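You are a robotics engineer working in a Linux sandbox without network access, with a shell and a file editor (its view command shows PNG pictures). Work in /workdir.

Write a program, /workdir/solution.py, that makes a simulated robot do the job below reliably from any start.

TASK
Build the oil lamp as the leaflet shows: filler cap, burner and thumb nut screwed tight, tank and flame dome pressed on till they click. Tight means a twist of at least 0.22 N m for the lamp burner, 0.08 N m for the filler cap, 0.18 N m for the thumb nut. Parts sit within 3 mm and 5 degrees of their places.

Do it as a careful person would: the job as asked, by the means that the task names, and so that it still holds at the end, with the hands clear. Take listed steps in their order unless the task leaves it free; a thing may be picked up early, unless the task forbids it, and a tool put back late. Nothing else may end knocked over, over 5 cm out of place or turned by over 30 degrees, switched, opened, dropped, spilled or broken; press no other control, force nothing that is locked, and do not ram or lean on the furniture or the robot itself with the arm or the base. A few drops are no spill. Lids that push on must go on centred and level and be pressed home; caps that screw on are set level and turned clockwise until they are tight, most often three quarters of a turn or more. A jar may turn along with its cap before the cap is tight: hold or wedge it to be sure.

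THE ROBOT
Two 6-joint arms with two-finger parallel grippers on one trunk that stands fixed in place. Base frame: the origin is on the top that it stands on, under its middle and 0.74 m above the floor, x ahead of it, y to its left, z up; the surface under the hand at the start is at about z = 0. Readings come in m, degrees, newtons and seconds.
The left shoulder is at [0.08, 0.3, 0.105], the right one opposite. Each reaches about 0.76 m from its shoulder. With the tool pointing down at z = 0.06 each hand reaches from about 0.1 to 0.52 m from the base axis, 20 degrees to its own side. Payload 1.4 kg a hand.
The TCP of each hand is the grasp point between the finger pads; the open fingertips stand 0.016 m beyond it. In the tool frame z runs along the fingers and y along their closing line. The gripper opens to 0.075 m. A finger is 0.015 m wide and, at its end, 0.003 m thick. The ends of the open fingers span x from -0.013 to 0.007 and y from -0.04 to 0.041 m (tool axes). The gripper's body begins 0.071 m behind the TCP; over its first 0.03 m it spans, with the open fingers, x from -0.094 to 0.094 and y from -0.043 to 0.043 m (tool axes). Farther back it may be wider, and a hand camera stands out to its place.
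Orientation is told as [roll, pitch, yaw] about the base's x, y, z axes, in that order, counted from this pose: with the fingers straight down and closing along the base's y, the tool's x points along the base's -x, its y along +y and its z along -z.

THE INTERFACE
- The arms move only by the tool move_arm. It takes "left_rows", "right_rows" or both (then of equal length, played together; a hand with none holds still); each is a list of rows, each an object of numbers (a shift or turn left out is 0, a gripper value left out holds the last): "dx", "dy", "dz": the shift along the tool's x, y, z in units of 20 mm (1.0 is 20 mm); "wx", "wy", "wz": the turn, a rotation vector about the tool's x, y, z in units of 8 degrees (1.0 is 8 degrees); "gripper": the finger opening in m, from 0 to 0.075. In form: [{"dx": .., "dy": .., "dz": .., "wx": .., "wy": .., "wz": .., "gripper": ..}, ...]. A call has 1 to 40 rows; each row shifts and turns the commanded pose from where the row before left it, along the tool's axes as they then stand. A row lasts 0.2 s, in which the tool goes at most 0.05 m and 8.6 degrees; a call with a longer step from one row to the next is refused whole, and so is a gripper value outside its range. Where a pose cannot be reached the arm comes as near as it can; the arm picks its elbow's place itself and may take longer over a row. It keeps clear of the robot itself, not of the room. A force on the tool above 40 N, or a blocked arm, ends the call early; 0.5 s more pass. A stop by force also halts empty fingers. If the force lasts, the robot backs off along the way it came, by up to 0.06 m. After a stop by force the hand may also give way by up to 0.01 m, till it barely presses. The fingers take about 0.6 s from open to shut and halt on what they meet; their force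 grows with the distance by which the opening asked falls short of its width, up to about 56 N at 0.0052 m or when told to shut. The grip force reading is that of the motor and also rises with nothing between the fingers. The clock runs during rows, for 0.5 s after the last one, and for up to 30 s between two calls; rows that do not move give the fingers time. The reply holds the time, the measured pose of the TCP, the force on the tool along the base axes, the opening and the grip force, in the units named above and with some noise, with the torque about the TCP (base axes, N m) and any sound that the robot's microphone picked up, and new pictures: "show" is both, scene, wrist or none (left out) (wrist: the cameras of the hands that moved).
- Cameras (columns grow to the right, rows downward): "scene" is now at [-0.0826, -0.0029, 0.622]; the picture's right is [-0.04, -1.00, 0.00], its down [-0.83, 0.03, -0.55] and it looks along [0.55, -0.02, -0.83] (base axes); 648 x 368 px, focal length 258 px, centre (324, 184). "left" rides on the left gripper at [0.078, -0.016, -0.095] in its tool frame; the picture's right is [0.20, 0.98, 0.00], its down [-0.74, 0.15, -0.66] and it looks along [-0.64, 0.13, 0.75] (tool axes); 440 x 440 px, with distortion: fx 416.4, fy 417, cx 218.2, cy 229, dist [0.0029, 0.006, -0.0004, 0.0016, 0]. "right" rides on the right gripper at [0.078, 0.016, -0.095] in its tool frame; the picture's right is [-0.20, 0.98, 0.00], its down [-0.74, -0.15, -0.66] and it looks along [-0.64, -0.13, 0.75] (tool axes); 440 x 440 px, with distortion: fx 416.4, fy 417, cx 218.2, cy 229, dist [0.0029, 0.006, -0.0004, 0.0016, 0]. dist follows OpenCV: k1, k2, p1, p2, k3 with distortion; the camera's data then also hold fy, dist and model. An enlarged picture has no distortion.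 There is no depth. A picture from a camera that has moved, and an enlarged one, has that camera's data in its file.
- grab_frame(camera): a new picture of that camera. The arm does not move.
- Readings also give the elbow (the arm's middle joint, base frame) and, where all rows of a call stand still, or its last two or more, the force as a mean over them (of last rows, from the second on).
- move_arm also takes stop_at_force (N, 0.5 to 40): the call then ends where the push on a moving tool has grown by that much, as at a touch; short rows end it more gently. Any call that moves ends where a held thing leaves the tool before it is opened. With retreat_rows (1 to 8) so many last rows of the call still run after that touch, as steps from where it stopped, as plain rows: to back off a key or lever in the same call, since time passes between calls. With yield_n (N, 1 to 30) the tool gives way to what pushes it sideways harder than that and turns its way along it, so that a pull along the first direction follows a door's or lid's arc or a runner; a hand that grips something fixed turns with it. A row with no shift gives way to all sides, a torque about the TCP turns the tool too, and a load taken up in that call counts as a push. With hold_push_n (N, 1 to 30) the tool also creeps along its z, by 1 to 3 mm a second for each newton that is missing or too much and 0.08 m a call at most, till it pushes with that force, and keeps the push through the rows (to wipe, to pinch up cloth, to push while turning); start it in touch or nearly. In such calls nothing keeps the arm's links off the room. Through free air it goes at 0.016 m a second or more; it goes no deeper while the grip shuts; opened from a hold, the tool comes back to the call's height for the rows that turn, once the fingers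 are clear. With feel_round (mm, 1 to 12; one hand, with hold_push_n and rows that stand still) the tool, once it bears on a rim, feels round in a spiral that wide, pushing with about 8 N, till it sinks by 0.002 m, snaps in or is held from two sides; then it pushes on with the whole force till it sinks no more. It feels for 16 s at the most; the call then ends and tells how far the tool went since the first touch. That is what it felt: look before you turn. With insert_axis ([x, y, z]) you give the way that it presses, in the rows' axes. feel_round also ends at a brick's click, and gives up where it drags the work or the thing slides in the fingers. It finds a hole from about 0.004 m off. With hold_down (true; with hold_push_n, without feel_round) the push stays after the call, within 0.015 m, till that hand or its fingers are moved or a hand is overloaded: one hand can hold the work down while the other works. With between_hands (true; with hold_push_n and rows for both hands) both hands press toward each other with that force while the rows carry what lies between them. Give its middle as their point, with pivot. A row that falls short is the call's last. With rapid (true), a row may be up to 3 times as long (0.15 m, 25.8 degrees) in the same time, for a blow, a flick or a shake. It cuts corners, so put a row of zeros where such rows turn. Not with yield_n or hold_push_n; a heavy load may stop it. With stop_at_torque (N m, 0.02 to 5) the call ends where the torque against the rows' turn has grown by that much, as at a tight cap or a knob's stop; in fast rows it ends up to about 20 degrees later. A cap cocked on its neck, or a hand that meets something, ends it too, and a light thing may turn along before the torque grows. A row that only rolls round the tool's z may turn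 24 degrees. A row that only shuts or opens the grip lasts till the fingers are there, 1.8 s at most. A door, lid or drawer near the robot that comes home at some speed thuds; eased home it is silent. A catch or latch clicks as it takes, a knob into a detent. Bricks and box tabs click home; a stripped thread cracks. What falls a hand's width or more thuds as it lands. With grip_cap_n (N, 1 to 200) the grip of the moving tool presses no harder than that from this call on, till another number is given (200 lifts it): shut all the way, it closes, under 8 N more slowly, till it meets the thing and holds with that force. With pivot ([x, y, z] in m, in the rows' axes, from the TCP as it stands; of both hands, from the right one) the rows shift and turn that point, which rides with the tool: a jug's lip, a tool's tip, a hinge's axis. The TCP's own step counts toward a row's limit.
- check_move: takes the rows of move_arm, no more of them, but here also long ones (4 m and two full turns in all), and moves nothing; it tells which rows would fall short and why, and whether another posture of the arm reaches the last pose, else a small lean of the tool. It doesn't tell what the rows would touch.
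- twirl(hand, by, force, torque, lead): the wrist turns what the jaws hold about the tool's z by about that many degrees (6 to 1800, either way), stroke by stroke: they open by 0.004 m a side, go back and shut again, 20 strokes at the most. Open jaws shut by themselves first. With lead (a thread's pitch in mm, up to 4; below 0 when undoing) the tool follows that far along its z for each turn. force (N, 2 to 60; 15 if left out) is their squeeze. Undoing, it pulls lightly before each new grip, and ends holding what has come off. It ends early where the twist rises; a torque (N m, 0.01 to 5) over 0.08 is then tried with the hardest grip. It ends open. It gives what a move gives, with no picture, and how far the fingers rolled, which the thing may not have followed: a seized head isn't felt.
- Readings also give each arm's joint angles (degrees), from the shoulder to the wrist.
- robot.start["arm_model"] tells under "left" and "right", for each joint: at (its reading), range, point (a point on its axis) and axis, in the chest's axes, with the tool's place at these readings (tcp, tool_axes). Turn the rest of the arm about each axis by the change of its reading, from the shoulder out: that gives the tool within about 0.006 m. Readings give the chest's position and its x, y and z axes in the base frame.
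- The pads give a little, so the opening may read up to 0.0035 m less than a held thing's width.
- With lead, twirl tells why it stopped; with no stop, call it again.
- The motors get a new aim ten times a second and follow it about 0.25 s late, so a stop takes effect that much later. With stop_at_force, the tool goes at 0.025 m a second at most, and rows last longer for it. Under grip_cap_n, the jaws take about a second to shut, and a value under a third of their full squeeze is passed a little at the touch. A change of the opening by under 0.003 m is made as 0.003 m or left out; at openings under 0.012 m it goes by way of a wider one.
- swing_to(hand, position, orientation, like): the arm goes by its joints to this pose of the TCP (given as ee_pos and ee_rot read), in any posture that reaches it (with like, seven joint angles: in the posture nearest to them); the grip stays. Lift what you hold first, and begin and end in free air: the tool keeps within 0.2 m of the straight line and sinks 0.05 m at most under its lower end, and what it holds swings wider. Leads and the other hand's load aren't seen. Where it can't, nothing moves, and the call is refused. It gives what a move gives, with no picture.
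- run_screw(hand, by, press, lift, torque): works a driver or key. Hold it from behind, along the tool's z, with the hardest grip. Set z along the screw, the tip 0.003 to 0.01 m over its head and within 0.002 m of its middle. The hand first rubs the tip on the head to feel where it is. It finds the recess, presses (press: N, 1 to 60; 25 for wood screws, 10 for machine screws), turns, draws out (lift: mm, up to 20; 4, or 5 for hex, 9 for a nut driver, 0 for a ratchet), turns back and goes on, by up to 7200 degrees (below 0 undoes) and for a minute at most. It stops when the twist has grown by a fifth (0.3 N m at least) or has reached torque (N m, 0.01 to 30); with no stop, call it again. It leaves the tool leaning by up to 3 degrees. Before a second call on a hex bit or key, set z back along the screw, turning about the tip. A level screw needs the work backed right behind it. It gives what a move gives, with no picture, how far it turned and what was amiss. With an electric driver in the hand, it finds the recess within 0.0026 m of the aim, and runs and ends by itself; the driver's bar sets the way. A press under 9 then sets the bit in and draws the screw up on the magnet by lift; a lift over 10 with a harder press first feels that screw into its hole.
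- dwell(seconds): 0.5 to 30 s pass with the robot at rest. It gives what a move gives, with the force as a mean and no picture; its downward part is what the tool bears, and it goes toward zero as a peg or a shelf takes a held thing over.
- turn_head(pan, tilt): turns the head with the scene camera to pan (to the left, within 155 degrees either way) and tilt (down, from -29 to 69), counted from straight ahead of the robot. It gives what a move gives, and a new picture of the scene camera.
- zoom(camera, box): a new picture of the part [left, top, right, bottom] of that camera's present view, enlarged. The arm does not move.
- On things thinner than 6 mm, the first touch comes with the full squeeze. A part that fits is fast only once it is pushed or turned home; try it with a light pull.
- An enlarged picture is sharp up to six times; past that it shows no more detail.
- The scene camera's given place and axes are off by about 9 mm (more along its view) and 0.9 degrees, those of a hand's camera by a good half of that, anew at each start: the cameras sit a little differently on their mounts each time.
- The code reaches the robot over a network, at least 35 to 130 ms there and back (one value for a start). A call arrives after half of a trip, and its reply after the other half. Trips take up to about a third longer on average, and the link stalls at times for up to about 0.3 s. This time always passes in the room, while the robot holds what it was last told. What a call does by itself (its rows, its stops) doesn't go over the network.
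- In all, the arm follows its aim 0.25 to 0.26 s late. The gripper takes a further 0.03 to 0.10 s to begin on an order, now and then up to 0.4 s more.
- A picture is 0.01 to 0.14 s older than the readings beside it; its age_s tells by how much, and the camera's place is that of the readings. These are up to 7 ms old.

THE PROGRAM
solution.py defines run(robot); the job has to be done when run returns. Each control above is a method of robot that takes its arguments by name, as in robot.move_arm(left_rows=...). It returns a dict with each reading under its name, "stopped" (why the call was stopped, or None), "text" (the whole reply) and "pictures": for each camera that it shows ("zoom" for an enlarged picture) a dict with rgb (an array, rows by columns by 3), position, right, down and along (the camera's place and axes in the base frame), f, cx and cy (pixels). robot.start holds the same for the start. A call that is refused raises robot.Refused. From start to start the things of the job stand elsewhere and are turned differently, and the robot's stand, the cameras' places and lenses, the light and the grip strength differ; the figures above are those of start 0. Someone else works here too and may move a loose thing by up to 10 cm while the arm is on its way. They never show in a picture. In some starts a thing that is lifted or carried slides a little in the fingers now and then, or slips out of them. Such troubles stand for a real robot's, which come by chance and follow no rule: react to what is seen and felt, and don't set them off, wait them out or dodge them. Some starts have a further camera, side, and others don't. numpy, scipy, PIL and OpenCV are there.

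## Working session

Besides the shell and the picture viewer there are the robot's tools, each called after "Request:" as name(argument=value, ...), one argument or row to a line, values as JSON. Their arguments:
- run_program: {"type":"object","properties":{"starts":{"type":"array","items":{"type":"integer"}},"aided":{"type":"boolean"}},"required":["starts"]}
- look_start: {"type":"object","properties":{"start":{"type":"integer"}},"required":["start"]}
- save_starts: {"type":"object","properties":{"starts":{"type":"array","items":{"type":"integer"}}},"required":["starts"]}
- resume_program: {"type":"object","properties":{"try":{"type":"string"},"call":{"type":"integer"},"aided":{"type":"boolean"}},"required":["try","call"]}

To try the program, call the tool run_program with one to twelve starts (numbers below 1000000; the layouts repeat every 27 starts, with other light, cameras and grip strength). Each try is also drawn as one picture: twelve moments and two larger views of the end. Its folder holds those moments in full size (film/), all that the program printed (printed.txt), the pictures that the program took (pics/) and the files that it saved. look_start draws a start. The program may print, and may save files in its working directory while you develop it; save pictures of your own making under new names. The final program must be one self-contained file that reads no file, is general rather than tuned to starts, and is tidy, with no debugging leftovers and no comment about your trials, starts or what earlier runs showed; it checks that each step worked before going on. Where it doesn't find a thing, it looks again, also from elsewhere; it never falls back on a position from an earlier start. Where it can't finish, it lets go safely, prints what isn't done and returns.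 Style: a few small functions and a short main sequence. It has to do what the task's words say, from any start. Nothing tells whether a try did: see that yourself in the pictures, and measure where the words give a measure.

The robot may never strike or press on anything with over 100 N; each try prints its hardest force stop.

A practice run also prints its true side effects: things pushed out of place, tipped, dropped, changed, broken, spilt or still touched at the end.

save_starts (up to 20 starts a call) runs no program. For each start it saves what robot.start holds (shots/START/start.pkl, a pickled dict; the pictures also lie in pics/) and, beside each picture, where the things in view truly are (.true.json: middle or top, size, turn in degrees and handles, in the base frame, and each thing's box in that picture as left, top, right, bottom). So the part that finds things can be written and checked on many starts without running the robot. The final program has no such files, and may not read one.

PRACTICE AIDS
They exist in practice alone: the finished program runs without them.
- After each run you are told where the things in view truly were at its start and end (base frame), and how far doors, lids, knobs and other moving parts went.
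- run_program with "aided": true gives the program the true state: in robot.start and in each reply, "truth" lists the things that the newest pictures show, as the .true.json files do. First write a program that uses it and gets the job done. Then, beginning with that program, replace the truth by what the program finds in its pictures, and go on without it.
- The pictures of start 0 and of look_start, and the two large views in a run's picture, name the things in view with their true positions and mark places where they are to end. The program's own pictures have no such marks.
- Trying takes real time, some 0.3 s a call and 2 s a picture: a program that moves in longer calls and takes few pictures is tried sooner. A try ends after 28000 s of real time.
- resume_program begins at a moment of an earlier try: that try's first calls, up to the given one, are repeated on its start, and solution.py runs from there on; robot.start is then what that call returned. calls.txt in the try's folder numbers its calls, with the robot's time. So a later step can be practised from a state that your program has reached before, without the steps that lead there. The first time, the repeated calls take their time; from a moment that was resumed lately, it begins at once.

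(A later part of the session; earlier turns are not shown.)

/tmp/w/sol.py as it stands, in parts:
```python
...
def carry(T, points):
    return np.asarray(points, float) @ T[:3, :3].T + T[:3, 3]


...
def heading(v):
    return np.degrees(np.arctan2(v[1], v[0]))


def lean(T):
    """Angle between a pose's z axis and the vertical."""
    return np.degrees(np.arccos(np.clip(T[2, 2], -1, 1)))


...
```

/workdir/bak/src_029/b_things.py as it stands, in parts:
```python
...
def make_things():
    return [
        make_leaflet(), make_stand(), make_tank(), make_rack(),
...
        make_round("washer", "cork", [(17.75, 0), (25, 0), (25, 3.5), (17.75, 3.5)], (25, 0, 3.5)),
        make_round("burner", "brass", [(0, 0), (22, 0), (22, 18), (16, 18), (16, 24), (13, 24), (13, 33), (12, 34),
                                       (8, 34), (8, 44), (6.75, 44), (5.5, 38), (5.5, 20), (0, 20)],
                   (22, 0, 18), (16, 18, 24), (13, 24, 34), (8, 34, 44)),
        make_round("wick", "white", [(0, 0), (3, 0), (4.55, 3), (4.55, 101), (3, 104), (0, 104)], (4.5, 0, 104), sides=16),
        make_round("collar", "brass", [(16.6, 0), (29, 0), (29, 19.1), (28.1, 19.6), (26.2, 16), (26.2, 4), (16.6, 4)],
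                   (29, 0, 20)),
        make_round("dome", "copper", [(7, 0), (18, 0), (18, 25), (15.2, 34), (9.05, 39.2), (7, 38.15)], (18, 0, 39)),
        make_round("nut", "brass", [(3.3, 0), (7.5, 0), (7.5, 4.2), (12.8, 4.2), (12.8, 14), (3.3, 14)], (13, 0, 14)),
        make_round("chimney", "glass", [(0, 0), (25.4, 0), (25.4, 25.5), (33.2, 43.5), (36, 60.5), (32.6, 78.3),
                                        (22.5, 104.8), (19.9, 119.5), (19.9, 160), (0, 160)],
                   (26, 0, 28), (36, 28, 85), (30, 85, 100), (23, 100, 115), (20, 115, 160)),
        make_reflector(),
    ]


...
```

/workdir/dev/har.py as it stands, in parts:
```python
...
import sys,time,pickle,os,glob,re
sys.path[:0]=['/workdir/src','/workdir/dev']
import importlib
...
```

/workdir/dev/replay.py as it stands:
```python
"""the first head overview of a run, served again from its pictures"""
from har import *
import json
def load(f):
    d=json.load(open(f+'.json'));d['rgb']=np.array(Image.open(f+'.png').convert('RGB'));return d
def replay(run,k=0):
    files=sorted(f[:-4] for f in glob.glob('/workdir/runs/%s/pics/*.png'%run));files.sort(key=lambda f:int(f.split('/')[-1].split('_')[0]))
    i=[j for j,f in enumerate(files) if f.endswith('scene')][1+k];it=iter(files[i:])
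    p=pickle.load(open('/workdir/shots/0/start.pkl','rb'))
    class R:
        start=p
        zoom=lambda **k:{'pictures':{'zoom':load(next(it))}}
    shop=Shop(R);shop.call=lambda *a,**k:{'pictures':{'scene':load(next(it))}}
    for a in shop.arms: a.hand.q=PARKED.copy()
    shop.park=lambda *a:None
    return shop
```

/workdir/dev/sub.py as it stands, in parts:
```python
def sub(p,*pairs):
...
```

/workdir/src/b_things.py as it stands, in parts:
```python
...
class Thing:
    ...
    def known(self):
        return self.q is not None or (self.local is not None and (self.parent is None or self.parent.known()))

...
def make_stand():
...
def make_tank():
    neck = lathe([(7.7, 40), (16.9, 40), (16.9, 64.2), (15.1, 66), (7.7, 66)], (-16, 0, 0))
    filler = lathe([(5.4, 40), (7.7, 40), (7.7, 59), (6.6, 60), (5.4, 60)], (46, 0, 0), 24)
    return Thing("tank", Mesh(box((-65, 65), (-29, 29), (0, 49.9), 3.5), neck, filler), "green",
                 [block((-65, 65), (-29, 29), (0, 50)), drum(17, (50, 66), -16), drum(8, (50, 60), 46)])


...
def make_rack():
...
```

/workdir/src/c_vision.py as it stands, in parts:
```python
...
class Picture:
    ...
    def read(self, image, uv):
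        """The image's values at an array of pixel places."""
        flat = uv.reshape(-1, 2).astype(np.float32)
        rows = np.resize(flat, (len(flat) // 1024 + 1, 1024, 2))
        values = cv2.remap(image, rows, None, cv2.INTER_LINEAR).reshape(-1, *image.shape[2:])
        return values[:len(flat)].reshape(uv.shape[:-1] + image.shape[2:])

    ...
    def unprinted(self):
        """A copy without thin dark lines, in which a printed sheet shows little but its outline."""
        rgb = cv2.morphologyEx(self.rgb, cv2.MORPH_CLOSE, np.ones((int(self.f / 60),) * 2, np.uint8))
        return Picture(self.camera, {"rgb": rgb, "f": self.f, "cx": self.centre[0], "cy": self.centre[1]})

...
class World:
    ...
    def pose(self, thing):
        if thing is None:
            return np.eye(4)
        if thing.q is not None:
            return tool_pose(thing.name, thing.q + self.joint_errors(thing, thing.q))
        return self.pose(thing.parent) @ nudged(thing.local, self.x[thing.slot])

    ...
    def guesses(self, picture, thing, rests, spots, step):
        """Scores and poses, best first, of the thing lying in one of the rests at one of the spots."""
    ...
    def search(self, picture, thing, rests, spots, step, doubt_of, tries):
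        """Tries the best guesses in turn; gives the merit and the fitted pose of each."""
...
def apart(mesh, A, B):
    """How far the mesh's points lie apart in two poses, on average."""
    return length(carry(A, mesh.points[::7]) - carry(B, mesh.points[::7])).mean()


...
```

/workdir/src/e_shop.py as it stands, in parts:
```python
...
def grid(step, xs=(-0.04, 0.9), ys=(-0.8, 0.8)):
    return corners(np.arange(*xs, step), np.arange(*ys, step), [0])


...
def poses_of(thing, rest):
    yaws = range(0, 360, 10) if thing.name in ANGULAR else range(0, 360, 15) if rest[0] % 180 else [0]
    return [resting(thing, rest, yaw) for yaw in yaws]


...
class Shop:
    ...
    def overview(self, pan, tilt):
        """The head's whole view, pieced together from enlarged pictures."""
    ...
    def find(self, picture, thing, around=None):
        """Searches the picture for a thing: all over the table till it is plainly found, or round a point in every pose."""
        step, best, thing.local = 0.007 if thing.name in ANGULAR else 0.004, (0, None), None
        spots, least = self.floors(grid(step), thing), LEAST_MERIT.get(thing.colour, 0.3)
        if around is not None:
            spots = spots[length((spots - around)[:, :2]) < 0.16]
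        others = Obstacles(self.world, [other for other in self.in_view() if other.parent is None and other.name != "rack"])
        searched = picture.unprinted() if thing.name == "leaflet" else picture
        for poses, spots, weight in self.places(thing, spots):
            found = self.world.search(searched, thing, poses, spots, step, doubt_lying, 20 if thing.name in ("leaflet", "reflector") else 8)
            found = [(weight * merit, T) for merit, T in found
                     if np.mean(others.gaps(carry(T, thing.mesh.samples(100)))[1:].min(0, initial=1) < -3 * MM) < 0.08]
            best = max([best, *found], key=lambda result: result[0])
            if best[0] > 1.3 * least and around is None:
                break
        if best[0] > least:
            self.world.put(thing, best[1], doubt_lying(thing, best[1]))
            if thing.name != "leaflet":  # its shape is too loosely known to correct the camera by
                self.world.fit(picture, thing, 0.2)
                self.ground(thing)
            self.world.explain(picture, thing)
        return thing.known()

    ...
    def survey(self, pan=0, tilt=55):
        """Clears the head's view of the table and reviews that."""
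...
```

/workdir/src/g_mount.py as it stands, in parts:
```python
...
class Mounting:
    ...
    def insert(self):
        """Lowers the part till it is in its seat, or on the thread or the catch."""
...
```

```bash
cd /workdir; cat src/b_things.py; cat src/c_vision.py
```

```text
from a_geometry import *


# ---------------------------------------------------------------- the things

Step = collections.namedtuple("Step", "host seat clear entry catch play focus view twist")
STEPS = {  # the seat on the host; heights over it where the part is clear, enters and is caught; side play;
    # the height and the radius to be watched (all in mm); the twist that makes it tight (N m)
    "tank": Step("stand", (0, -32, 10), 30, 14, 9, 1.0, 14, 130, 0),
    "cap": Step("tank", (46, 0, 50), 25, 10, 6.5, 0.8, 10, 45, 0.08),
    "washer": Step("tank", (-16, 0, 50), 30, 16, 2.5, 1.0, 16, 55, 0),
    "burner": Step("tank", (-16, 0, 53.5), 28, 12.5, 8, 0.8, 12, 55, 0.22),
    "wick": Step("burner", (0, 0, -49.7), 106, 94, 2.5, 1.0, 94, 45, 0),
    "collar": Step("burner", (0, 0, 18), 46, 6, 2, 0.45, 6, 60, 0),
    "dome": Step("burner", (0, 0, 24), 40, 10, 7, 0.6, 10, 50, 0),
    "reflector": Step("stand", (-16, 61, 151), 72, 60, 2.5, 0.6, 60, 90, 0),
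    "nut": Step("stand", (-16, 61, 199), 26, 12, 9, 0.6, 0, 55, 0.18),
    "chimney": Step("collar", (0, 0, 4), 52, 16, 3, 1.0, 45, 95, 0),
}
TABLE_TINT = np.array([0.12, -0.13, 4.95])
COLOURS = {  # ranges of log red/green, log green/blue and log brightness, relative to the table's
    "black": ((-0.15, -0.06), (0.1, 0.22), (-1.5, -0.55)),
    "green": ((-1.0, -0.5), (0.25, 0.6), (-1.0, 0.0)),
    "red": ((0.6, 1.3), (0.05, 0.32), (-1.0, -0.1)),
    "brass": ((0.08, 0.35), (0.7, 1.7), (-1.3, 0.1)),
    "copper": ((0.33, 0.65), (0.28, 0.65), (-1.2, -0.1)),
    "cork": ((0.09, 0.18), (0.45, 0.6), (-0.6, 0.1)),
    "wood": ((-0.04, 0.04), (0.34, 0.46), (-0.6, 0.15)),
    "white": ((-0.12, -0.04), (0.16, 0.28), (-0.1, 0.6)),
    "glass": ((-0.13, -0.055), (0.025, 0.1), (-0.45, -0.05)),
    "table": ((-0.02, 0.02), (-0.03, 0.04), (-0.7, 0.3)),
}


class Thing:
    """A part, a fixture, a hand or a camera, posed in its parent's frame."""

    def __init__(self, name, mesh=None, colour=None, blocks=()):
        self.name, self.mesh, self.colour, self.blocks = name, mesh, colour, list(blocks)
        self.parent = self.local = self.slot = self.q = self.table = self.lens = None
        self.mounted = self.handled = False

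    def known(self):
        return self.q is not None or (self.local is not None and (self.parent is None or self.parent.known()))

    def in_lamp(self):
        return self.name == "stand" or (self.parent is not None and self.parent.in_lamp())


def block(xs, ys, zs, T=np.eye(4), rounded=False):
    """A box (mm) that the arms keep clear of."""
    low, high = np.array([xs, ys, zs], float).T * MM
    return T @ shift(*(low + high) / 2), (high - low) / 2, rounded


def drum(radius, zs, x=0, y=0, T=np.eye(4)):
    """An upright cylinder (mm) that the arms keep clear of."""
    return block((x - radius, x + radius), (y - radius, y + radius), zs, T, True)


def make_stand():
    def clip(T, half, out):
        return placed(T, loft([(z, -half, half, out + lead, out + 3) for z, lead in ((5, 0), (18, 0), (23.5, 2.9))]))

    bay = shift(0, -32)
    clips = [clip(bay @ turn(2, a) @ shift(x), 12, 29.8) for a in (0, 180) for x in (-42, 42)]
    clips += [clip(bay @ turn(2, a), 16.8, 66.1) for a in (90, 270)]
    post = lathe([(0, 5), (7, 5), (7, 151), (4, 151), (4, 197.4), (2.9, 199.2), (0, 199.2)], (-16, 61, 0), 4)
    stud = lathe([(0, 190), (2.95, 190), (2.95, 210), (2, 211), (0, 211)], (-16, 61, 0), 16)
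    return Thing("stand", Mesh(box((-81, 81), (-79, 79), (0, 10), 1.5), post, stud, *clips), "black",
                 [block((-81, 81), (-79, 79), (0, 10)), block((-69, 69), (-62, -2), (10, 23.5)),
                  block((-23, -9), (54, 68), (10, 151)), block((-20, -12), (57, 65), (151, 211))])


def make_tank():
    neck = lathe([(7.7, 40), (16.9, 40), (16.9, 64.2), (15.1, 66), (7.7, 66)], (-16, 0, 0))
    filler = lathe([(5.4, 40), (7.7, 40), (7.7, 59), (6.6, 60), (5.4, 60)], (46, 0, 0), 24)
    return Thing("tank", Mesh(box((-65, 65), (-29, 29), (0, 49.9), 3.5), neck, filler), "green",
                 [block((-65, 65), (-29, 29), (0, 50)), drum(17, (50, 66), -16), drum(8, (50, 60), 46)])


DISH = turn(0, 90) @ shift(0, -0.0069)
SLEEVE = [lathe([(4.25, 0), (7.75, 0), (7.75, 48.1), (4.25, 48.1)], sides=4), box((-6, 6), (-29.6, -7), (0.1, 3.4))]


def make_reflector():
    facing = turn(0, 90)
    dish = lathe([(0, 29.3), (25, 31.1), (50, 36.5), (50, 37.6), (25, 32.2), (0, 30.4)], (0, -6.9, 0), 24)
    return Thing("reflector", Mesh(*SLEEVE, placed(facing, dish)), "mirror",
                 [block((-8, 8), (-8, 8), (0, 48)), drum(50, (35, 38), T=DISH), drum(35, (29, 35), T=DISH)])


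def make_rack():
    socket = lathe([(5.5, 5), (13, 5), (13, 38.5), (5.5, 38.5)], sides=20)
    peg = lathe([(0, 5), (7, 5), (7, 69), (3.9, 69), (3.9, 98), (0, 98)], (-80, 25, 0), 4)
    rails = [((x - 2, x + 2), (-17, 17), (5, 18)) for x in (50, 90)]
    board = ((-124, 114), (-43, 43), (0, 8))
    return Thing("rack", Mesh(box(*board, 1.5), socket, peg, *(box(*rail) for rail in rails)), "wood",
                 [block(*board), drum(13, (8, 38.5)), block((-87, -73), (18, 32), (8, 98)), *(block(*r) for r in rails)])


def make_leaflet():
    sheet = hull([(x, y + dy, z) for x in (-210, 210) for y, z in ((-95, 1.5), (55.5, 262)) for dy in (0, 1)])
    leaning = shift(0, -0.096) @ turn(0, -30)
    return Thing("leaflet", Mesh(sheet, box((-210, 210), (-94, 95), (0, 1))), "white",
                 [block((-210, 210), (0, 80), (0, 305), leaning), block((-210, 210), (-10, 100), (0, 150))])


def make_trunk():
    drums = [(55, (0, 15), 0, 0), (42, (0, 700), -12, 0), (60, (0, 150), 60, 300), (60, (0, 150), 60, -300)]
    solids = [lathe([(0, 0), (r, 0), (r, min(top, 300)), (0, min(top, 300))], (x, y, 0), 12) for r, (_, top), x, y in drums]
    return Thing("trunk", Mesh(*solids), "black", [drum(r + 5, *rest) for r, *rest in drums])


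def make_plates():
    plates = [((22, 98), (y - 100, y + 100), (0, 6)) for y in (-300, 300)]
    return Thing("base plates", Mesh(*(box(*plate) for plate in plates)), "black", [block(*plate) for plate in plates])


def make_round(name, colour, profile, *drums, sides=36):
    return Thing(name, Mesh(lathe(profile, sides=sides)), colour, [drum(r, (z0, z1)) for r, z0, z1 in drums])


def make_things():
    return [
        make_tank(), make_stand(), make_rack(), make_leaflet(),
        make_round("cap", "red", [(0, 11), (8, 11), (8, 0), (12.4, 0), (12.4, 10.9), (12.2, 10.9), (12.2, 13.1),
                                  (12, 13.8), (11.5, 14.3), (10.8, 14.5), (0, 14.5)], (12.5, 0, 15)),
        make_round("washer", "cork", [(17.75, 0), (25, 0), (25, 3.5), (17.75, 3.5)], (25, 0, 3.5)),
        make_round("burner", "brass", [(0, 0), (22, 0), (22, 18), (16, 18), (16, 24), (13, 24), (13, 33), (12, 34),
                                       (8, 34), (8, 44), (6.75, 44), (5.5, 38), (5.5, 20), (0, 20)],
                   (22, 0, 18), (16, 18, 24), (13, 24, 34), (8, 34, 44)),
        make_round("wick", "white", [(0, 0), (3, 0), (4.55, 3), (4.55, 101), (3, 104), (0, 104)], (4.5, 0, 104), sides=16),
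        make_round("collar", "brass", [(16.6, 0), (29, 0), (29, 19.1), (28.1, 19.6), (26.2, 16), (26.2, 4), (16.6, 4)],
                   (29, 0, 20)),
        make_round("dome", "copper", [(7, 0), (18, 0), (18, 25), (15.2, 34), (9.05, 39.2), (7, 38.15)], (18, 0, 39)),
        make_round("nut", "brass", [(3.3, 0), (7.5, 0), (7.5, 4.2), (12.8, 4.2), (12.8, 14), (3.3, 14)], (13, 0, 14)),
        make_round("chimney", "glass", [(0, 0), (25.4, 0), (25.4, 25.5), (33.2, 43.5), (36, 60.5), (32.6, 78.3),
                                        (22.5, 104.8), (19.9, 119.5), (19.9, 160), (0, 160)],
                   (26, 0, 28), (36, 28, 85), (30, 85, 100), (23, 100, 115), (20, 115, 160)),
        make_reflector(),
    ]


FINGER = [(-62, -70, 5.9, 1.8, 24.9), (-54.3, -66.6, 6.4, 3.3, 24.9), (-42, -55.7, 6.4, 2.55, 19.8),
          (-12.2, -29.2, 6.4, 0.75, 7.4), (6.1, -13.1, 6.2, 0, 4.2), (16, -4.9, 5.5, 0.2, 2.9)]


def finger_mesh(gap):
    """Both fingers; only their outer part has edges true enough to be fitted."""
    half = gap / MM / 2
    mesh = Mesh(loft([(z, x0, x1, half + y0, half + y1) for z, x0, x1, y0, y1 in FINGER]),
                loft([(z, x0, x1, -half - y1, -half - y0) for z, x0, x1, y0, y1 in FINGER]))
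    mesh.real = mesh.points[mesh.edges, 2].min(1) > -0.045
    return mesh


FINGER_BALLS = np.array([(x, y, z, r) for z, y, r, xs in (
    (13, 1.5, 3, (3, -3)), (5, 2, 3.5, (3, -4, -10)), (-3, 2.5, 4, (2, -8, -17)), (-12, 4, 5, (1, -11, -24)),
    (-25, 7, 8, (-1, -17, -33)), (-41, 11, 10, (-4, -25, -46)), (-59, 14, 12, (-6, -32, -58, -84))) for x in xs]) * MM
BODY_BALLS = np.array([(x, y, -92, 23) for x in (-72, -44, -16) for y in (-24, 24)]
                      + [(-44, 0, z, 38) for z in (-125, -160)]) * MM
STALK_BALLS = np.array([(82, 16, -102, 23), (55, 11, -112, 12), (30, 7, -120, 12), (5, 3, -128, 12)]) * MM
LINK_BALLS = [(1, 2, 0.5, 45), (1, 2, 0.75, 45), (2, 3, 0, 60), (2, 3, 0.25, 55), (2, 3, 0.5, 50), (2, 3, 0.75, 50),
              (3, 4, 0, 55), (3, 4, 1, 45)]


def hand_balls(hand, gap):
    """Balls (x, y, z, radius) that cover the gripper and its camera, in the tool's frame."""
    finger = FINGER_BALLS + (0, gap / 2, 0, 0)
    return np.vstack([finger, finger * (1, -1, 1, 1), BODY_BALLS, STALK_BALLS * (1, SIDE[hand], 1, 1)])


def arm_balls(hand, q, balls):
    """Those balls, and others along the arm's links and round its wrist motor, in the base frame."""
    T, joints, axes = chain(hand, q)
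    links = [(*joints[a] + share * (joints[b] - joints[a]), r * MM) for a, b, share, r in LINK_BALLS]
    motor = [(*joints[i] - 0.06 * SIDE[hand] * axes[4], 0.04) for i in (3, 4)]
    return np.vstack([np.c_[carry(T, balls[:, :3]), balls[:, 3]], motor, links])
from b_things import *


# ---------------------------------------------------------------- pictures

class Picture:
    """A picture without distortion from the camera that the Thing `camera` stands for."""

    def __init__(self, camera, data):
        self.camera, self.f, self.centre = camera, float(data["f"]), np.array([data["cx"], data["cy"]], float)
        self.rgb = cv2.GaussianBlur(np.asarray(data["rgb"], np.float32), (0, 0), 0.8)
        self.size = np.array(self.rgb.shape[1::-1])
        grey = self.rgb.mean(2, keepdims=True)
        vivid = 2 * self.rgb - 1.3 * grey
        scale = 0.5 / (cv2.GaussianBlur(grey, (0, 0), 2.5)[..., None] + 40)
        self.slopes = [cv2.Sobel(vivid, -1, *way, ksize=1) * scale for way in ((1, 0), (0, 1))]
        self.faint = 0.012 + 2 * np.median(np.hypot(*map(length, self.slopes)))
        self.maps = {}

    def pixels(self, points):
        return points[..., :2] / np.maximum(points[..., 2:], 1e-3) * self.f + self.centre

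    def holds(self, uv, border=2):
        return np.all((uv >= border) & (uv < self.size - border), axis=-1)

    def read(self, image, uv):
        """The image's values at an array of pixel places."""
        flat = uv.reshape(-1, 2).astype(np.float32)
        rows = np.resize(flat, (len(flat) // 1024 + 1, 1024, 2))
        values = cv2.remap(image, rows, None, cv2.INTER_LINEAR).reshape(-1, *image.shape[2:])
        return values[:len(flat)].reshape(uv.shape[:-1] + image.shape[2:])

    def steps(self, uv, normals, reach):
        """Edges met within reach along each normal: their offsets and strengths (0 to 1)."""
        offsets = np.arange(-reach, reach + 1.0)
        along = normals[:, ::-1] * (1, -1)
        lines = uv[:, None] + offsets[:, None] * normals[:, None]
        gx, gy = (sum(self.read(g, lines + k * along[:, None]) for k in (-2, 0, 2)) / 3 for g in self.slopes)
        nx, ny = normals.T[..., None, None]
        size, askew = length(gx * nx + gy * ny), length(gx * ny - gy * nx)
        before, here, after = size[:, :-2], size[:, 1:-1], size[:, 2:]
        strength = np.maximum(here - 1.5 * askew[:, 1:-1], 0) * ((here > before) & (here >= after))
        fraction = 0.5 * (after - before) / np.maximum(2 * here - before - after, 1e-9)
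        return offsets[1:-1] + np.clip(fraction, -0.5, 0.5), strength ** 2 / (strength ** 2 + self.faint ** 2)

    def grain(self, blur):
        """The direction of the edges near each pixel, as cosine and sine of its double."""
        if blur not in self.maps:
            gx, gy = self.slopes
            xx, yy, xy = (np.sum(a * b, axis=2) for a, b in ((gx, gx), (gy, gy), (gx, gy)))
            pair = np.dstack([xx - yy, 2 * xy]) / (xx + yy + self.faint ** 2)[..., None]
            self.maps[blur] = cv2.GaussianBlur(pair, (0, 0), blur) * np.hypot(1, 0.7 * blur)
        return self.maps[blur]

    def erase(self, uv):
        """Wipes out the edges at these pixels, so that no other thing is matched to them."""
        keep = np.ones(self.rgb.shape[:2], np.float32)
        keep[uv[:, 1].astype(int), uv[:, 0].astype(int)] = 0
        keep = cv2.erode(keep, np.ones((5, 5), np.uint8))[..., None]
        self.slopes, self.maps = [slopes * keep for slopes in self.slopes], {"tints": self.tints()}

    def unprinted(self):
        """A copy without thin dark lines, in which a printed sheet shows little but its outline."""
        rgb = cv2.morphologyEx(self.rgb, cv2.MORPH_CLOSE, np.ones((int(self.f / 60),) * 2, np.uint8))
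        return Picture(self.camera, {"rgb": rgb, "f": self.f, "cx": self.centre[0], "cy": self.centre[1]})

    def tints(self):
        """Red against green, green against blue and brightness, all relative to the table's."""
        if "tints" not in self.maps:
            r, g, b = np.log(self.rgb + 8).transpose(2, 0, 1)
            tints = np.dstack([r - g, g - b, (r + g + b) / 3])
            table = (tints[..., 0] > 0) & (tints[..., 1] < -0.06) & (self.rgb.mean(2) > 60)
            if table.mean() > 0.1 or self.camera.table is None:
                self.camera.table = np.median(tints[table], axis=0) if table.any() else TABLE_TINT
            self.maps["tints"] = tints - self.camera.table.astype(np.float32)
        return self.maps["tints"]

    def likeness(self, colour):
        """How well each pixel suits a colour (0 to 1); a mirror may show any."""
        if colour == "mirror":
            return 1 - 0.4 * self.likeness("table")
        if colour not in self.maps:
            low, high = np.array(COLOURS[colour], np.float32).T
            beyond = np.maximum(np.maximum(low - self.tints(), self.tints() - high), 0) / np.float32([0.04, 0.04, 0.15])
            self.maps[colour] = np.exp(-0.5 * np.sum(beyond ** 2, axis=2))
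        return self.maps[colour]


# ---------------------------------------------------------------- what is known

JOINT_OFFSETS = np.radians([1.2, 0.7, 0.7, 2.2, 1.0, 2.5])
JOINT_GIVE = np.radians([0, 0.035, 0.05, 0.55, 0.7, 0])
JOINT_SLACK = np.radians([0.06, 0.06, 0.06, 0.1, 0.1, 0.1])
EDGE_BIAS = 0.15 * MM  # a thing may look this much stouter or slimmer, which makes its size a poor gauge of depth


def doubt(tilt=0.0, yaw=0.0, across=0.0, up=0.0):
< truncated lines 277-354 >
...         return tool_pose(thing.name, thing.q + self.joint_errors(thing, thing.q))
        return self.pose(thing.parent) @ nudged(thing.local, self.x[thing.slot])

    def seen_from(self, other, thing):
        return inverse(self.pose(other)) @ self.pose(thing)

    def twists(self, thing):
        """How each state turns and shifts the thing, about the base's origin."""
        if thing is None:
            return np.zeros((6, len(self.x)))
        J = self.twists(thing.parent)
        if thing.q is not None:
            _, points, axes = chain(thing.name, thing.q + self.joint_errors(thing, thing.q))
            joints = np.vstack([axes.T, np.cross(points, axes).T])
            J[:, thing.slot] = np.hstack([joints, joints * weight_torques(thing.name, thing.q), joints])
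        else:
            R = self.pose(thing.parent)[:3, :3]
            J[:, thing.slot] = np.block([[R, 0 * R], [skew(self.pose(thing)[:3, 3]) @ R, R]])
        return J

    def relative_twists(self, other, thing):
        """The same relative to another thing, in that one's frame."""
        T = inverse(self.pose(other))
        R = T[:3, :3]
        return np.block([[R, 0 * R], [skew(T[:3, 3]) @ R, R]]) @ (self.twists(thing) - self.twists(other))

    def ground(self, thing, point, height):
        """Takes it that a point of the thing lies at this height, unless its height is already sure."""
        H = np.c_[-skew(point), np.eye(3)][2] @ self.twists(thing)
        variance, noise = H @ self.P @ H, (0.7 * MM) ** 2
        if variance > noise:
            gain = self.P @ H / (variance + noise)
            self.x, self.P = self.x + gain * (height - point[2]), self.P - np.outer(gain, H @ self.P)

    # ------------------------------------------------------------ fitting

    def arms_before(self, camera):
        """Middles (camera frame) and radii of the balls that cover the arms before a camera."""
        balls = np.vstack([arm_balls(hand.name, hand.q + self.joint_errors(hand, hand.q),
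                                     hand_balls(hand.name, 0)[2 * len(FINGER_BALLS):])
                           for hand in self.things.values() if hand.q is not None and hand is not camera.parent])
        at = carry(inverse(self.pose(camera)), balls[:, :3])
        return at[at[:, 2] > 0.02], balls[at[:, 2] > 0.02, 3]

    def in_sight(self, picture, points):
        """Which points (camera frame) are in the picture with nothing known before them."""
        seen = picture.holds(picture.pixels(points), 4) & (points[:, 2] > 0.02)
        for thing in self.placed():
            if thing.mesh and thing.colour != "glass":
                seen[seen] = ~thing.mesh.hides(self.seen_from(picture.camera, thing), points[seen])
        at, radii = self.arms_before(picture.camera)
        before = length(at) < length(points)[:, None]
        return seen & ~np.any(before & (length(np.cross(unit(points)[:, None], at)) < radii), axis=1)

    def edge_points(self, picture, thing, count=400):
        """Visible points on the thing's edges, in its own frame, with their normals in the picture."""
        T = self.seen_from(picture.camera, thing)
        points, normals = edge_points(picture, thing.mesh, T, 8 * count)
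        inside = np.flatnonzero(picture.holds(picture.pixels(carry(T, points))))
        inside = inside[::len(inside) // count + 1]
        seen = inside[self.in_sight(picture, carry(T, points[inside]))]
        return points[seen], normals[seen]

    def slide(self, picture, thing):
        """Coarse match: moves the estimate across the picture to where its edges suit best."""
        points, normals = self.edge_points(picture, thing, 200)
        if len(points) < 12:
            return
        at = carry(self.seen_from(picture.camera, thing), points)
        G = self.relative_twists(picture.camera, thing)
        middle = at.mean(0)
        H = picture.f / middle[2] * np.c_[np.eye(2), -middle[:2] / middle[2]] @ np.c_[-skew(middle), np.eye(3)] @ G
        S = H @ self.P @ H.T + np.eye(2)
        reach = np.minimum(3.5 * np.sqrt(np.diag(S)), 200)
        step = max(1.5, reach.max() / 30)
        shifts = corners(*(np.arange(-(r // step), r // step + 1) * step for r in reach), [0])[:, :2]
        gain = self.P @ H.T @ np.linalg.inv(S)
        twists = shifts @ (G @ gain).T
        uv = picture.pixels(at + np.cross(twists[:, None, :3], at) + twists[:, None, 3:])
        score = match(picture, uv, normals, round(step)) - 0.005 * np.sum(shifts @ np.linalg.inv(S) * shifts, axis=1)
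        self.x = self.x + gain @ shifts[np.argmax(score)]

    def refine(self, picture, thing, prior, widths):
        """Pulls the thing's edges onto the picture's, with ever less tolerance; gives their support."""
        points, normals = self.edge_points(picture, thing)
        if len(points) < 25:
            return None
        at = carry(self.seen_from(picture.camera, thing), points)
        start = picture.pixels(at)
        noise = np.hypot(0.7, 0.2 * MM * picture.f / at[:, 2].mean())
        offsets, strengths = picture.steps(start, normals, int(3 * noise * widths[0]) + 2)
        for width in widths:
            at = carry(self.seen_from(picture.camera, thing), points)
            gaps = offsets - np.sum((picture.pixels(at) - start) * normals, axis=1)[:, None]
            near = strengths * np.exp(-0.5 * (gaps / (noise * width)) ** 2)
            gap, support = np.take_along_axis(gaps, near.argmax(1)[:, None], 1)[:, 0], near.max(1)
            pull = picture.f / at[:, 2:] * np.c_[normals, -np.sum(normals * at[:, :2], axis=1) / at[:, 2]]
            A = np.c_[np.cross(at, pull), pull]
            weights = support / (support + 0.2) * min(1, 40 / len(points)) / (noise ** 2 * max(width, 1))
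            swelling = pull @ unit(at.mean(0))
            swelling *= EDGE_BIAS * picture.f / at[:, 2].mean() / (np.median(np.abs(swelling)) + 1e-9)
            weighted = A.T * weights - np.outer(A.T @ (weights * swelling), weights * swelling) / (1 + weights @ swelling ** 2)
            G, information = self.relative_twists(picture.camera, thing), weighted @ A
            gain = self.P @ G.T @ np.linalg.inv(np.eye(6) + information @ G @ self.P @ G.T)
            self.x = prior + gain @ weighted @ (gap + A @ G @ (self.x - prior))
        return support.mean(), self.P - gain @ information @ G @ self.P

    def fit(self, picture, thing, least=0.45, wide=6.0):
        """Fits the thing to the picture and keeps the result if it is good; gives its quality."""
        prior, middle = self.x, carry(self.seen_from(picture.camera, thing), thing.mesh.centre)
        if not picture.holds(picture.pixels(middle), -picture.f * thing.mesh.radius / max(middle[2], 0.02)):
            return 0.0
        self.slide(picture, thing)
        for widths in ([wide, wide, 0.7 * wide, 0.5 * wide], [0.5 * wide, 2, 2, 1.5], [1.5, 1, 1, 1]):
            result = self.refine(picture, thing, prior, widths)
            if result is None:
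                self.x = prior
                return 0.0
        quality, P = result
        change = self.x - prior
        surprise = change @ np.linalg.pinv(self.P, 1e-10, hermitian=True) @ change
        if quality < least or surprise > 40:
            self.x = prior
            return 0.0
        self.P = (P + P.T) / 2
        return quality

    def refit(self, picture, thing, least, loose, doubts):
        """Fits a thing that may have moved with the loose one by one of these doubts; a larger one must fit clearly better."""
        saved, best = (self.x, self.P), (0.0, self.x, self.P)
        for sigma in doubts:
            self.x, self.P = saved[0], saved[1].copy()
            self.loosen(loose, sigma)
            quality = self.fit(picture, thing, least)
            if quality > 1.12 * best[0]:
                best = quality, self.x, self.P
        quality, self.x, self.P = best
        return quality

    def respin(self, picture, thing):
        """The reflector's dish looks alike at every turn: takes the turn at which the sleeve shows best, and tells how well."""
        start, sleeve, options = self.seen_from(thing.parent, thing), Mesh(*SLEEVE), []
        self.x = self.x.copy()
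        self.x[thing.slot] = 0
        for angle in range(-60, 61, 5):
            thing.local = start @ DISH @ turn(2, angle) @ inverse(DISH)
            T = self.seen_from(picture.camera, thing)
            points, normals = edge_points(picture, sleeve, T, 150)
            seen = self.in_sight(picture, carry(T, points))
            suits = match(picture, picture.pixels(carry(T, points[seen])), normals[seen], 1.5) if seen.any() else 0
            options.append((np.sqrt(seen.mean()) * (suits - 0.1) - 0.02 * bool(angle) - abs(angle) / 1500, angle, thing.local))
        score, angle, thing.local = max(options, key=lambda option: option[0])
        if angle:
            self.loosen(thing, doubt(3, 3, 1, 1))
            self.fit(picture, thing, 0.2)
        return score

    # ------------------------------------------------------------ searching

    def showing(self, picture, thing):
        """Pixels that show the thing, and which share they are of all that it turns to the camera."""
        T = self.seen_from(picture.camera, thing)
        points = carry(T, thing.mesh.samples(150, inverse(T)[:3, 3]))
        seen = self.in_sight(picture, points)
        return picture.pixels(points[seen]), seen.sum() / max(np.sum(~thing.mesh.hides(T, points)), 1)

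    def colour_share(self, picture, thing):
        """How much of the thing shows with the colour that it should have."""
        uv, share = self.showing(picture, thing)
        return picture.read(picture.likeness(thing.colour), uv).mean() * min(share / 0.6, 1) if len(uv) else 0.0

    def covered(self, picture):
        """Mask of the pixels that show the arms or a known thing on which nothing lies."""
        mask = np.zeros(picture.rgb.shape[:2], np.uint8)
        for at, radius in zip(*self.arms_before(picture.camera)):
            cv2.circle(mask, picture.pixels(at).astype(int).tolist(), int(picture.f * radius * length(at) / at[2] ** 2), 1, -1)
        for thing in self.placed():
            if thing.mesh and thing.name != "rack":
                points = carry(self.seen_from(picture.camera, thing), thing.mesh.points)
                for face in thing.mesh.faces[np.all(points[thing.mesh.faces, 2] > 0.02, axis=1)]:
                    cv2.fillConvexPoly(mask, picture.pixels(points[face]).astype(np.int32), 1)
        return cv2.dilate(mask, np.ones((7, 7), np.uint8))

    def explain(self, picture, thing):
        """Takes a known thing's edges out of the picture."""
        points = self.edge_points(picture, thing, int(8000 * thing.mesh.radius) + 300)[0]
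        picture.erase(picture.pixels(carry(self.seen_from(picture.camera, thing), points)))

    def guesses(self, picture, thing, rests, spots, step):
        """Scores and poses, best first, of the thing lying in one of the rests at one of the spots."""
        view = inverse(self.pose(picture.camera))
        mesh, likeness, fresh = thing.mesh, picture.likeness(thing.colour), 1 - np.float32(0.6) * self.covered(picture)
        middles = carry(view, spots + carry(rests[0], mesh.centre))
        if not len(spots) or middles[:, 2].max() < 0.03:
            return []
        scale = picture.f / np.median(middles[middles[:, 2] > 0.03, 2])
        nearby = cv2.blur(likeness, (int(1.2 * mesh.radius * scale) + 1,) * 2)
        spots = spots[(picture.read(nearby, picture.pixels(middles)) > 0.06) & (middles[:, 2] > 0.03)]
        cell = np.unique(spots // (0.16 * picture.f / scale), axis=0, return_inverse=True)[1].ravel()
        found = []
        for group, rest in itertools.product([spots[cell == c] for c in np.unique(cell)], rests):
            T = view @ shift(*group.mean(0)) @ rest
            eye, moves = inverse(T)[:3, 3], (group - group.mean(0))[:, None] @ view[:3, :3].T
            inside = carry(T, mesh.samples(40, eye))
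            colour = picture.read(likeness, picture.pixels(inside[~mesh.hides(T, inside)] + moves)).mean(1)
            good = np.flatnonzero(colour > max(0.12, 0.5 * colour.max()))
            if len(good):
                points, normals = edge_points(picture, mesh, T, 120)
                seen = ~mesh.hides(T, carry(T, points))
                uv = picture.pixels(carry(T, points[seen]) + moves[good])
                score = match(picture, uv, normals[seen], int(np.ceil(0.7 * step * scale))) + 0.3 * colour[good]
                score *= picture.read(fresh, uv).mean(1)
                found.append((score.max(), shift(*group[good[score.argmax()]]) @ rest))
        return sorted(found, key=lambda guess: -guess[0])

    def search(self, picture, thing, rests, spots, step, doubt_of, tries):
        """Tries the best guesses in turn; gives the merit and the fitted pose of each."""
        saved = self.x.copy(), self.P.copy(), thing.parent, thing.local
        tried, results = [], []
        for _, T in self.guesses(picture, thing, rests, spots, step):
            if len(tried) < tries and all(apart(thing.mesh, T, other) > 0.3 * thing.mesh.radius for other in tried):
                tried.append(T)
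                self.put(thing, T, doubt_of(thing, T))
                quality = self.fit(picture, thing, 0.2)
                if quality > 0.35 and thing.name == "reflector":
                    quality += self.respin(picture, thing)
                if quality and plausible(thing.mesh, T, self.pose(thing)):
                    results.append((quality * (0.4 + 0.6 * self.colour_share(picture, thing)), self.pose(thing)))
                self.x, self.P, thing.parent, thing.local = saved[0].copy(), saved[1].copy(), *saved[2:]
        return sorted(results, key=lambda result: -result[0])


def apart(mesh, A, B):
    """How far the mesh's points lie apart in two poses, on average."""
    return length(carry(A, mesh.points[::7]) - carry(B, mesh.points[::7])).mean()


def plausible(mesh, guess, fitted):
    """Whether a fitted pose still rests about as the guess did."""
    sunk = carry(guess, mesh.points)[:, 2].min() - carry(fitted, mesh.points)[:, 2].min()
    return abs(sunk) < 0.011 + 0.06 * mesh.radius and length(guess[2, :3] - fitted[2, :3]) < 0.3


def edge_points(picture, mesh, T, count):
    """Points on the edges of a mesh posed at T before the camera, and their normals in the picture."""
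    edges, fractions = mesh.outline(inverse(T)[:3, 3], count)
    a, b = mesh.points[mesh.edges[edges].T]
    along = unit(picture.pixels(carry(T, b)) - picture.pixels(carry(T, a)))
    return a + fractions[:, None] * (b - a), along[:, ::-1] * (1, -1)


def match(picture, uv, normals, blur):
    """How well edges with these normals suit the picture, for each set of pixel places."""
    nx, ny = normals.T
    return np.mean(np.minimum(np.sum(picture.read(picture.grain(blur), uv) * np.c_[nx * nx - ny * ny, 2 * nx * ny],
                                     axis=-1), 0.8), axis=-1)
```

```bash
cd /tmp/w; cat > t58.py <<'EOF'
import sys;sys.path.insert(0,'/workdir/dev')
from replay import *
order=sys.argv[1].split(',')
for run in sys.argv[2:]:
    shop=replay(run);t=time.time();pic=shop.overview(0,55);w=shop.world;o=[]
    for n in order:
        th=shop.things[n];ok=shop.find(pic,th)
        T=w.pose(th) if ok else None
        o.append((n,*(T[:2,3]*1e3).round().astype(int).tolist(),round(heading(T[:,0]))) if ok else (n,None))
    print(run,o,round(time.time()-t),flush=True)
EOF
export OMP_NUM_THREADS=1; (python3 t58.py tank,stand,rack,leaflet 028_start19 028_start18 028_start15 &  python3 t58.py stand,tank,rack,leaflet 028_start19 028_start18 028_start15; wait); ls /workdir/runs/028_start19 | head -30
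```

```text
028_start19 [('tank', 502, 171, -76), ('stand', 208, -6, 164), ('rack', None), ('leaflet', 596, -153, -88)] 11
028_start19 [('stand', 205, -6, 164), ('tank', 500, 171, -76), ('rack', 386, 298, -90), ('leaflet', 593, -152, -88)] 11
028_start18 [('stand', 362, -38, -66), ('tank', 260, 324, -75), ('rack', 418, 249, -90), ('leaflet', 659, -271, -86)] 11
028_start18 [('tank', 263, 324, -75), ('stand', 364, -39, -66), ('rack', 420, 248, -90), ('leaflet', 656, -273, -86)] 11
028_start15 [('stand', 370, -10, -169), ('tank', 176, 66, -24), ('rack', 400, 255, -90), ('leaflet', 641, -153, -88)] 10
028_start15 [('tank', 174, 63, -24), ('stand', 369, -11, -169), ('rack', 399, 254, -90), ('leaflet', 641, -154, -88)] 10
calls.txt
film
film.png
pics
printed.txt
raw926.pkl
raw972.pkl
review025.pkl
review027.pkl
review037.pkl
review233.pkl
review601.pkl
review632.pkl
solution.py
trace.txt
trouble215.pkl
trouble945.pkl
v002.jpg
v004.jpg
v007.jpg
v009.jpg
v022_survey.jpg
v025.jpg
v025_review.jpg
v027.jpg
v027_review.jpg
v030.jpg
v033.jpg
v037.jpg
v037_review.jpg
```

```bash
cd /tmp/w; cat > t59.py <<'EOF'
import sys;sys.path.insert(0,'/workdir/dev')
from replay import *
order=sys.argv[1].split(',')
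for run in sys.argv[2:]:
    shop=replay(run);t=time.time();pic=shop.overview(0,55);w=shop.world;o=[]
    for n in order: shop.find(pic,shop.things[n])
    th=shop.things['rack']
    R=w.search(pic,th,poses_of(th,UPRIGHT),grid(0.007),0.007,doubt_lying,8)
    g=w.guesses(pic,th,poses_of(th,UPRIGHT),grid(0.007),0.007)
    print(run,order,[(round(float(m),2),*(X[:2,3]*1e3).round().astype(int).tolist(),round(heading(X[:,0]))) for m,X in R[:3]],'|',[(round(float(m),2),*(X[:2,3]*1e3).round().astype(int).tolist(),round(heading(X[:,0]))) for m,X in g[:3]],flush=True)
EOF
export OMP_NUM_THREADS=1; A="028_start14 028_start15 028_start16 028_start18 028_start19 030_start17 030_start20 030_start21 030_start22 030_start23 030_start24"; (python3 t59.py tank,stand $A > o1.txt &  python3 t59.py stand,tank $A > o2.txt; wait); cat o1.txt o2.txt
```

```text
028_start14 ['tank', 'stand'] [(0.61, 413, 292, -90), (0.41, 408, 307, 90)] | [(0.78, 415, 292, -90), (0.61, 408, 292, -80), (0.48, 408, 299, -100)]
028_start15 ['tank', 'stand'] [(0.57, 399, 255, -90), (0.15, 746, -127, -87)] | [(0.76, 401, 257, -90), (0.53, 394, 236, -90), (0.49, 401, 257, -100)]
028_start16 ['tank', 'stand'] [(0.53, 403, 316, -89), (0.27, 403, 278, 91)] | [(0.6, 408, 320, -90), (0.54, 394, 313, -80), (0.47, 401, 271, 90)]
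028_start18 ['tank', 'stand'] [(0.58, 420, 248, -90), (0.21, 424, 317, 89), (0.1, 845, -333, -21)] | [(0.72, 422, 250, -90), (0.58, 422, 257, -100), (0.56, 415, 229, -90)]
028_start19 ['tank', 'stand'] [(0.24, 389, 248, 90), (0.1, 764, -178, -13), (0.1, 697, -156, 93)] | [(0.59, 373, 292, -80), (0.59, 394, 299, -90), (0.49, 387, 236, -80)]
030_start17 ['tank', 'stand'] [(0.4, 209, 85, -44), (0.23, 202, 90, 136)] | [(0.72, 212, 89, -40), (0.69, 212, 89, -50), (0.59, 205, 89, 130)]
030_start20 ['tank', 'stand'] [(0.52, 398, 263, -90), (0.28, 396, 206, -90), (0.26, 397, 215, 90)] | [(0.73, 401, 264, -90), (0.52, 394, 208, -90), (0.51, 408, 264, -100)]
030_start21 ['tank', 'stand'] [(0.63, 407, 293, -90), (0.27, 406, 307, 88), (0.24, 407, 250, 89)] | [(0.77, 408, 292, -90), (0.53, 408, 299, -100), (0.47, 401, 292, -80)]
030_start22 ['tank', 'stand'] [(0.67, 397, 295, -89), (0.39, 396, 295, 90), (0.24, 395, 235, -89)] | [(0.78, 401, 299, -90), (0.6, 394, 306, -100), (0.55, 387, 292, -80)]
030_start23 ['tank', 'stand'] [(0.52, 419, 85, -90), (0.3, 419, 121, 90), (0.3, 417, 49, 90)] | [(0.74, 422, 82, -90), (0.56, 415, 54, 90), (0.56, 415, 89, -80)]
030_start24 ['tank', 'stand'] [(0.6, 409, 294, -90), (0.39, 405, 309, 91), (0.25, 408, 238, -90)] | [(0.78, 408, 292, -90), (0.59, 401, 292, -80), (0.53, 408, 299, -100)]
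028_start14 ['stand', 'tank'] [(0.6, 404, 294, -90), (0.39, 406, 308, 90)] | [(0.76, 401, 292, -90), (0.58, 394, 292, -80), (0.48, 401, 299, -100)]
028_start15 ['stand', 'tank'] [(0.57, 400, 256, -90), (0.25, 403, 326, 90), (0.16, 746, -126, -87)] | [(0.77, 401, 257, -90), (0.52, 394, 236, -90), (0.5, 401, 257, -100)]
028_start16 ['stand', 'tank'] [(0.53, 404, 316, -89), (0.27, 403, 283, 91), (0.21, 402, 381, 91)] | [(0.61, 408, 320, -90), (0.54, 394, 313, -80), (0.48, 401, 285, 90)]
028_start18 ['stand', 'tank'] [(0.58, 419, 249, -90), (0.26, 420, 215, 90), (0.21, 421, 318, 89)] | [(0.73, 422, 250, -90), (0.57, 422, 257, -100), (0.55, 415, 229, -90)]
028_start19 ['stand', 'tank'] [(0.45, 387, 298, -90), (0.1, 758, -178, -13)] | [(0.61, 387, 299, -90), (0.57, 380, 299, -80), (0.47, 380, 229, -80)]
030_start17 ['stand', 'tank'] [(0.41, 211, 81, -44), (0.22, 207, 82, 136)] | [(0.71, 212, 82, -40), (0.7, 212, 82, -50), (0.57, 198, 82, 140)]
030_start20 ['stand', 'tank'] [(0.51, 394, 258, -90), (0.28, 394, 204, -90), (0.26, 397, 293, 90)] | [(0.72, 394, 257, -90), (0.54, 394, 208, -90), (0.52, 387, 257, -80)]
030_start21 ['stand', 'tank'] [(0.62, 408, 297, -90), (0.26, 406, 307, 88), (0.23, 406, 250, 89)] | [(0.75, 408, 299, -90), (0.53, 408, 299, -100), (0.47, 401, 292, -80)]
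030_start22 ['stand', 'tank'] [(0.67, 395, 293, -89), (0.27, 395, 234, -90), (0.25, 395, 245, 90)] | [(0.79, 394, 292, -90), (0.6, 394, 306, -100), (0.56, 387, 292, -80)]
030_start23 ['stand', 'tank'] [(0.53, 416, 89, -90), (0.3, 418, 122, 90), (0.3, 416, 50, 90)] | [(0.73, 415, 89, -90), (0.58, 415, 54, 90), (0.57, 408, 89, -80)]
030_start24 ['stand', 'tank'] [(0.6, 408, 296, -90), (0.39, 404, 308, 91), (0.25, 407, 238, -90)] | [(0.77, 408, 299, -90), (0.59, 401, 292, -80), (0.52, 408, 299, -100)]
```

```bash
cd /workdir; cat dev/sub.py; python3 - <<'EOF'
import sys; sys.path.insert(0,'dev')
from sub import sub
sub('c_vision.py',("""        tried, results = [], []
        for _, T in self.guesses(picture, thing, rests, spots, step):
            if len(tried) < tries and all(apart(thing.mesh, T, other) > 0.3 * thing.mesh.radius for other in tried):""",
"""        tried, results, spacing = [], [], (0.12 if thing.name == "rack" else 0.3) * thing.mesh.radius
        for _, T in self.guesses(picture, thing, rests, spots, step):
            if len(tried) < tries and all(apart(thing.mesh, T, other) > spacing for other in tried):"""))
sub('b_things.py',("make_tank(), make_stand(), make_rack()","make_stand(), make_tank(), make_rack()"))
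sub('e_shop.py',("""            found = self.world.search(searched, thing, poses, spots, step, doubt_lying, 20 if thing.name in ("leaflet", "reflector") else 8)
""","""            found = self.world.search(searched, thing, poses, spots, step, doubt_lying, tries)
"""),("""        searched = picture.unprinted() if thing.name == "leaflet" else picture
""","""        searched = picture.unprinted() if thing.name == "leaflet" else picture
        tries = 20 if thing.name in ("leaflet", "rack", "reflector") else 8
"""))
EOF
cd /tmp/w; cat > t60.py <<'EOF'
import sys;sys.path.insert(0,'/workdir/dev')
from replay import *
import re
for run in sys.argv[1:]:
    shop=replay(run);t=time.time();shop.survey();w=shop.world
    txt=open('/workdir/runs/%s/printed.txt'%run).read()
    print(run,round(time.time()-t),[(n,*(carry(w.pose(th),th.mesh.centre)[:2]*1e3).round().astype(int).tolist(),round(lean(w.pose(th)))) if th.known() else n.upper() for n,th in shop.things.items()],flush=True)
EOF
export OMP_NUM_THREADS=1; (python3 t60.py 028_start14 028_start15 028_start16 028_start18 028_start19 030_start17 > o1.txt &  python3 t60.py 030_start20 030_start21 030_start22 030_start23 030_start24 > o2.txt; wait); cat o1.txt o2.txt
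```

```text
def sub(p,*pairs):
    p='/workdir/src/'+p;s=open(p).read()
    for a,b in pairs:
        if isinstance(a,tuple):
            assert s.count(a[0])==1,(p,a[0],s.count(a[0]))
            i=s.index(a[0]);j=s.index(a[1],i+1) if a[1] else len(s);s=s[:i]+b+s[j:]
        else:
            assert s.count(a)==1,(p,a,s.count(a))
            s=s.replace(a,b)
    open(p,'w').write(s)
028_start14 18 [('stand', 379, 25, 0), ('tank', 183, 54, 0), ('rack', 402, 303, 0), ('leaflet', 646, -164, 0), ('cap', 317, -304, 0), ('washer', 405, 222, 3), ('burner', 315, -151, 0), ('wick', 402, 298, 0), ('collar', 438, -131, 0), ('dome', 347, 158, 0), ('nut', 496, -278, 0), ('chimney', 383, -385, 0), ('reflector', 511, 396, 51)]
028_start15 19 [('stand', 369, -12, 0), ('tank', 176, 64, 0), ('rack', 400, 258, 0), ('leaflet', 639, -155, 0), ('cap', 224, -63, 0), ('washer', 406, 186, 1), ('burner', 235, -292, 0), ('wick', 398, 253, 0), ('collar', 315, -433, 0), ('dome', 388, -260, 0), ('nut', 361, -171, 0), ('chimney', 192, -165, 0), ('reflector', 410, 395, 53)]
028_start16 21 [('stand', 356, -19, 0), ('tank', 275, 182, 0), ('rack', 404, 321, 0), ('leaflet', 650, -189, 0), ('cap', 72, -144, 0), ('washer', 408, 257, 10), ('burner', 165, 16, 0), ('wick', 403, 315, 0), ('collar', 474, -416, 0), ('dome', 271, -323, 0), ('nut', 487, 38, 0), ('chimney', 357, -204, 0), ('reflector', 376, 453, 50)]
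028_start18 19 [('stand', 362, -41, 0), ('tank', 259, 321, 0), ('rack', 418, 251, 0), ('leaflet', 656, -273, 0), ('cap', 395, -258, 0), ('washer', 416, 193, 1), ('burner', 266, -481, 0), ('wick', 417, 246, 1), ('collar', 311, -332, 0), ('dome', 497, -318, 0), ('nut', 231, -184, 0), ('chimney', 453, -464, 0), ('reflector', 398, 394, 57)]
028_start19 21 [('stand', 208, -6, 0), ('tank', 503, 172, 0), ('rack', 388, 303, 0), ('leaflet', 594, -152, 0), ('cap', 136, -167, 0), ('washer', 387, 242, 13), ('burner', 359, -26, 0), ('wick', 387, 298, 0), ('collar', 233, -347, 0), ('dome', 450, -24, 0), ('nut', 437, -145, 0), ('chimney', 416, -362, 0), ('reflector', 358, 385, 89)]
030_start17 19 [('stand', 299, -194, 0), ('tank', 82, -89, 0), ('rack', 206, 84, 0), ('leaflet', 689, -39, 0), ('cap', 442, -518, 0), ('washer', 266, 32, 4), ('burner', 499, -209, 0), ('wick', 210, 81, 0), ('collar', 680, -372, 0), ('dome', 240, -406, 0), ('nut', 443, -257, 0), ('chimney', 789, -418, 0), ('reflector', 387, 3, 51)]
030_start20 19 [('stand', 337, -76, 0), ('tank', 233, 227, 0), ('rack', 394, 264, 0), ('leaflet', 597, -254, 0), ('cap', 288, -437, 0), ('washer', 399, 190, 4), ('burner', 508, 27, 0), ('wick', 393, 259, 0), ('collar', 342, -248, 0), ('dome', 437, -296, 0), ('nut', 347, -430, 0), ('chimney', 151, -215, 0), ('reflector', 391, 359, 45)]
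030_start21 36 [('stand', 256, 83, 0), ('tank', 290, 350, 0), ('rack', 408, 300, 0), ('leaflet', 655, -102, 0), ('cap', 138, -250, 0), ('washer', 414, 227, 1), ('burner', 502, -102, 0), ('wick', 406, 294, 0), ('collar', 219, -77, 0), ('dome', 391, -56, 0), ('nut', 505, -330, 0), ('chimney', 354, -346, 0), ('reflector', 415, 66, 52)]
030_start22 17 [('stand', 351, 30, 0), ('tank', 152, 83, 0), ('rack', 395, 298, 0), ('leaflet', 645, -192, 0), ('cap', 125, -281, 0), ('washer', 392, 245, 1), ('burner', 375, -125, 0), ('wick', 393, 293, 1), ('collar', 459, -246, 0), ('dome', 241, -100, 0), ('nut', 387, -419, 0), ('chimney', 280, -208, 0), ('reflector', 367, 443, 53)]
030_start23 20 [('stand', 389, -184, 0), ('tank', 135, 60, 0), ('rack', 416, 94, 0), ('leaflet', 611, -322, 0), ('cap', 171, -355, 0), ('washer', 418, 18, 2), ('burner', 331, -376, 0), ('wick', 415, 89, 0), ('collar', 151, -208, 0), ('dome', 425, -351, 0), ('nut', 459, -588, 0), ('chimney', 423, -436, 0), ('reflector', 410, 297, 51)]
030_start24 19 [('stand', 280, 42, 0), ('tank', 244, 331, 0), ('rack', 407, 304, 0), ('leaflet', 659, -181, 0), ('cap', 249, -272, 0), ('washer', 407, 221, 8), ('burner', 386, -446, 0), ('wick', 406, 299, 0), ('collar', 176, -311, 0), ('dome', 202, -158, 0), ('nut', 450, 87, 0), ('chimney', 488, -238, 0), ('reflector', 479, 337, 53)]
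```

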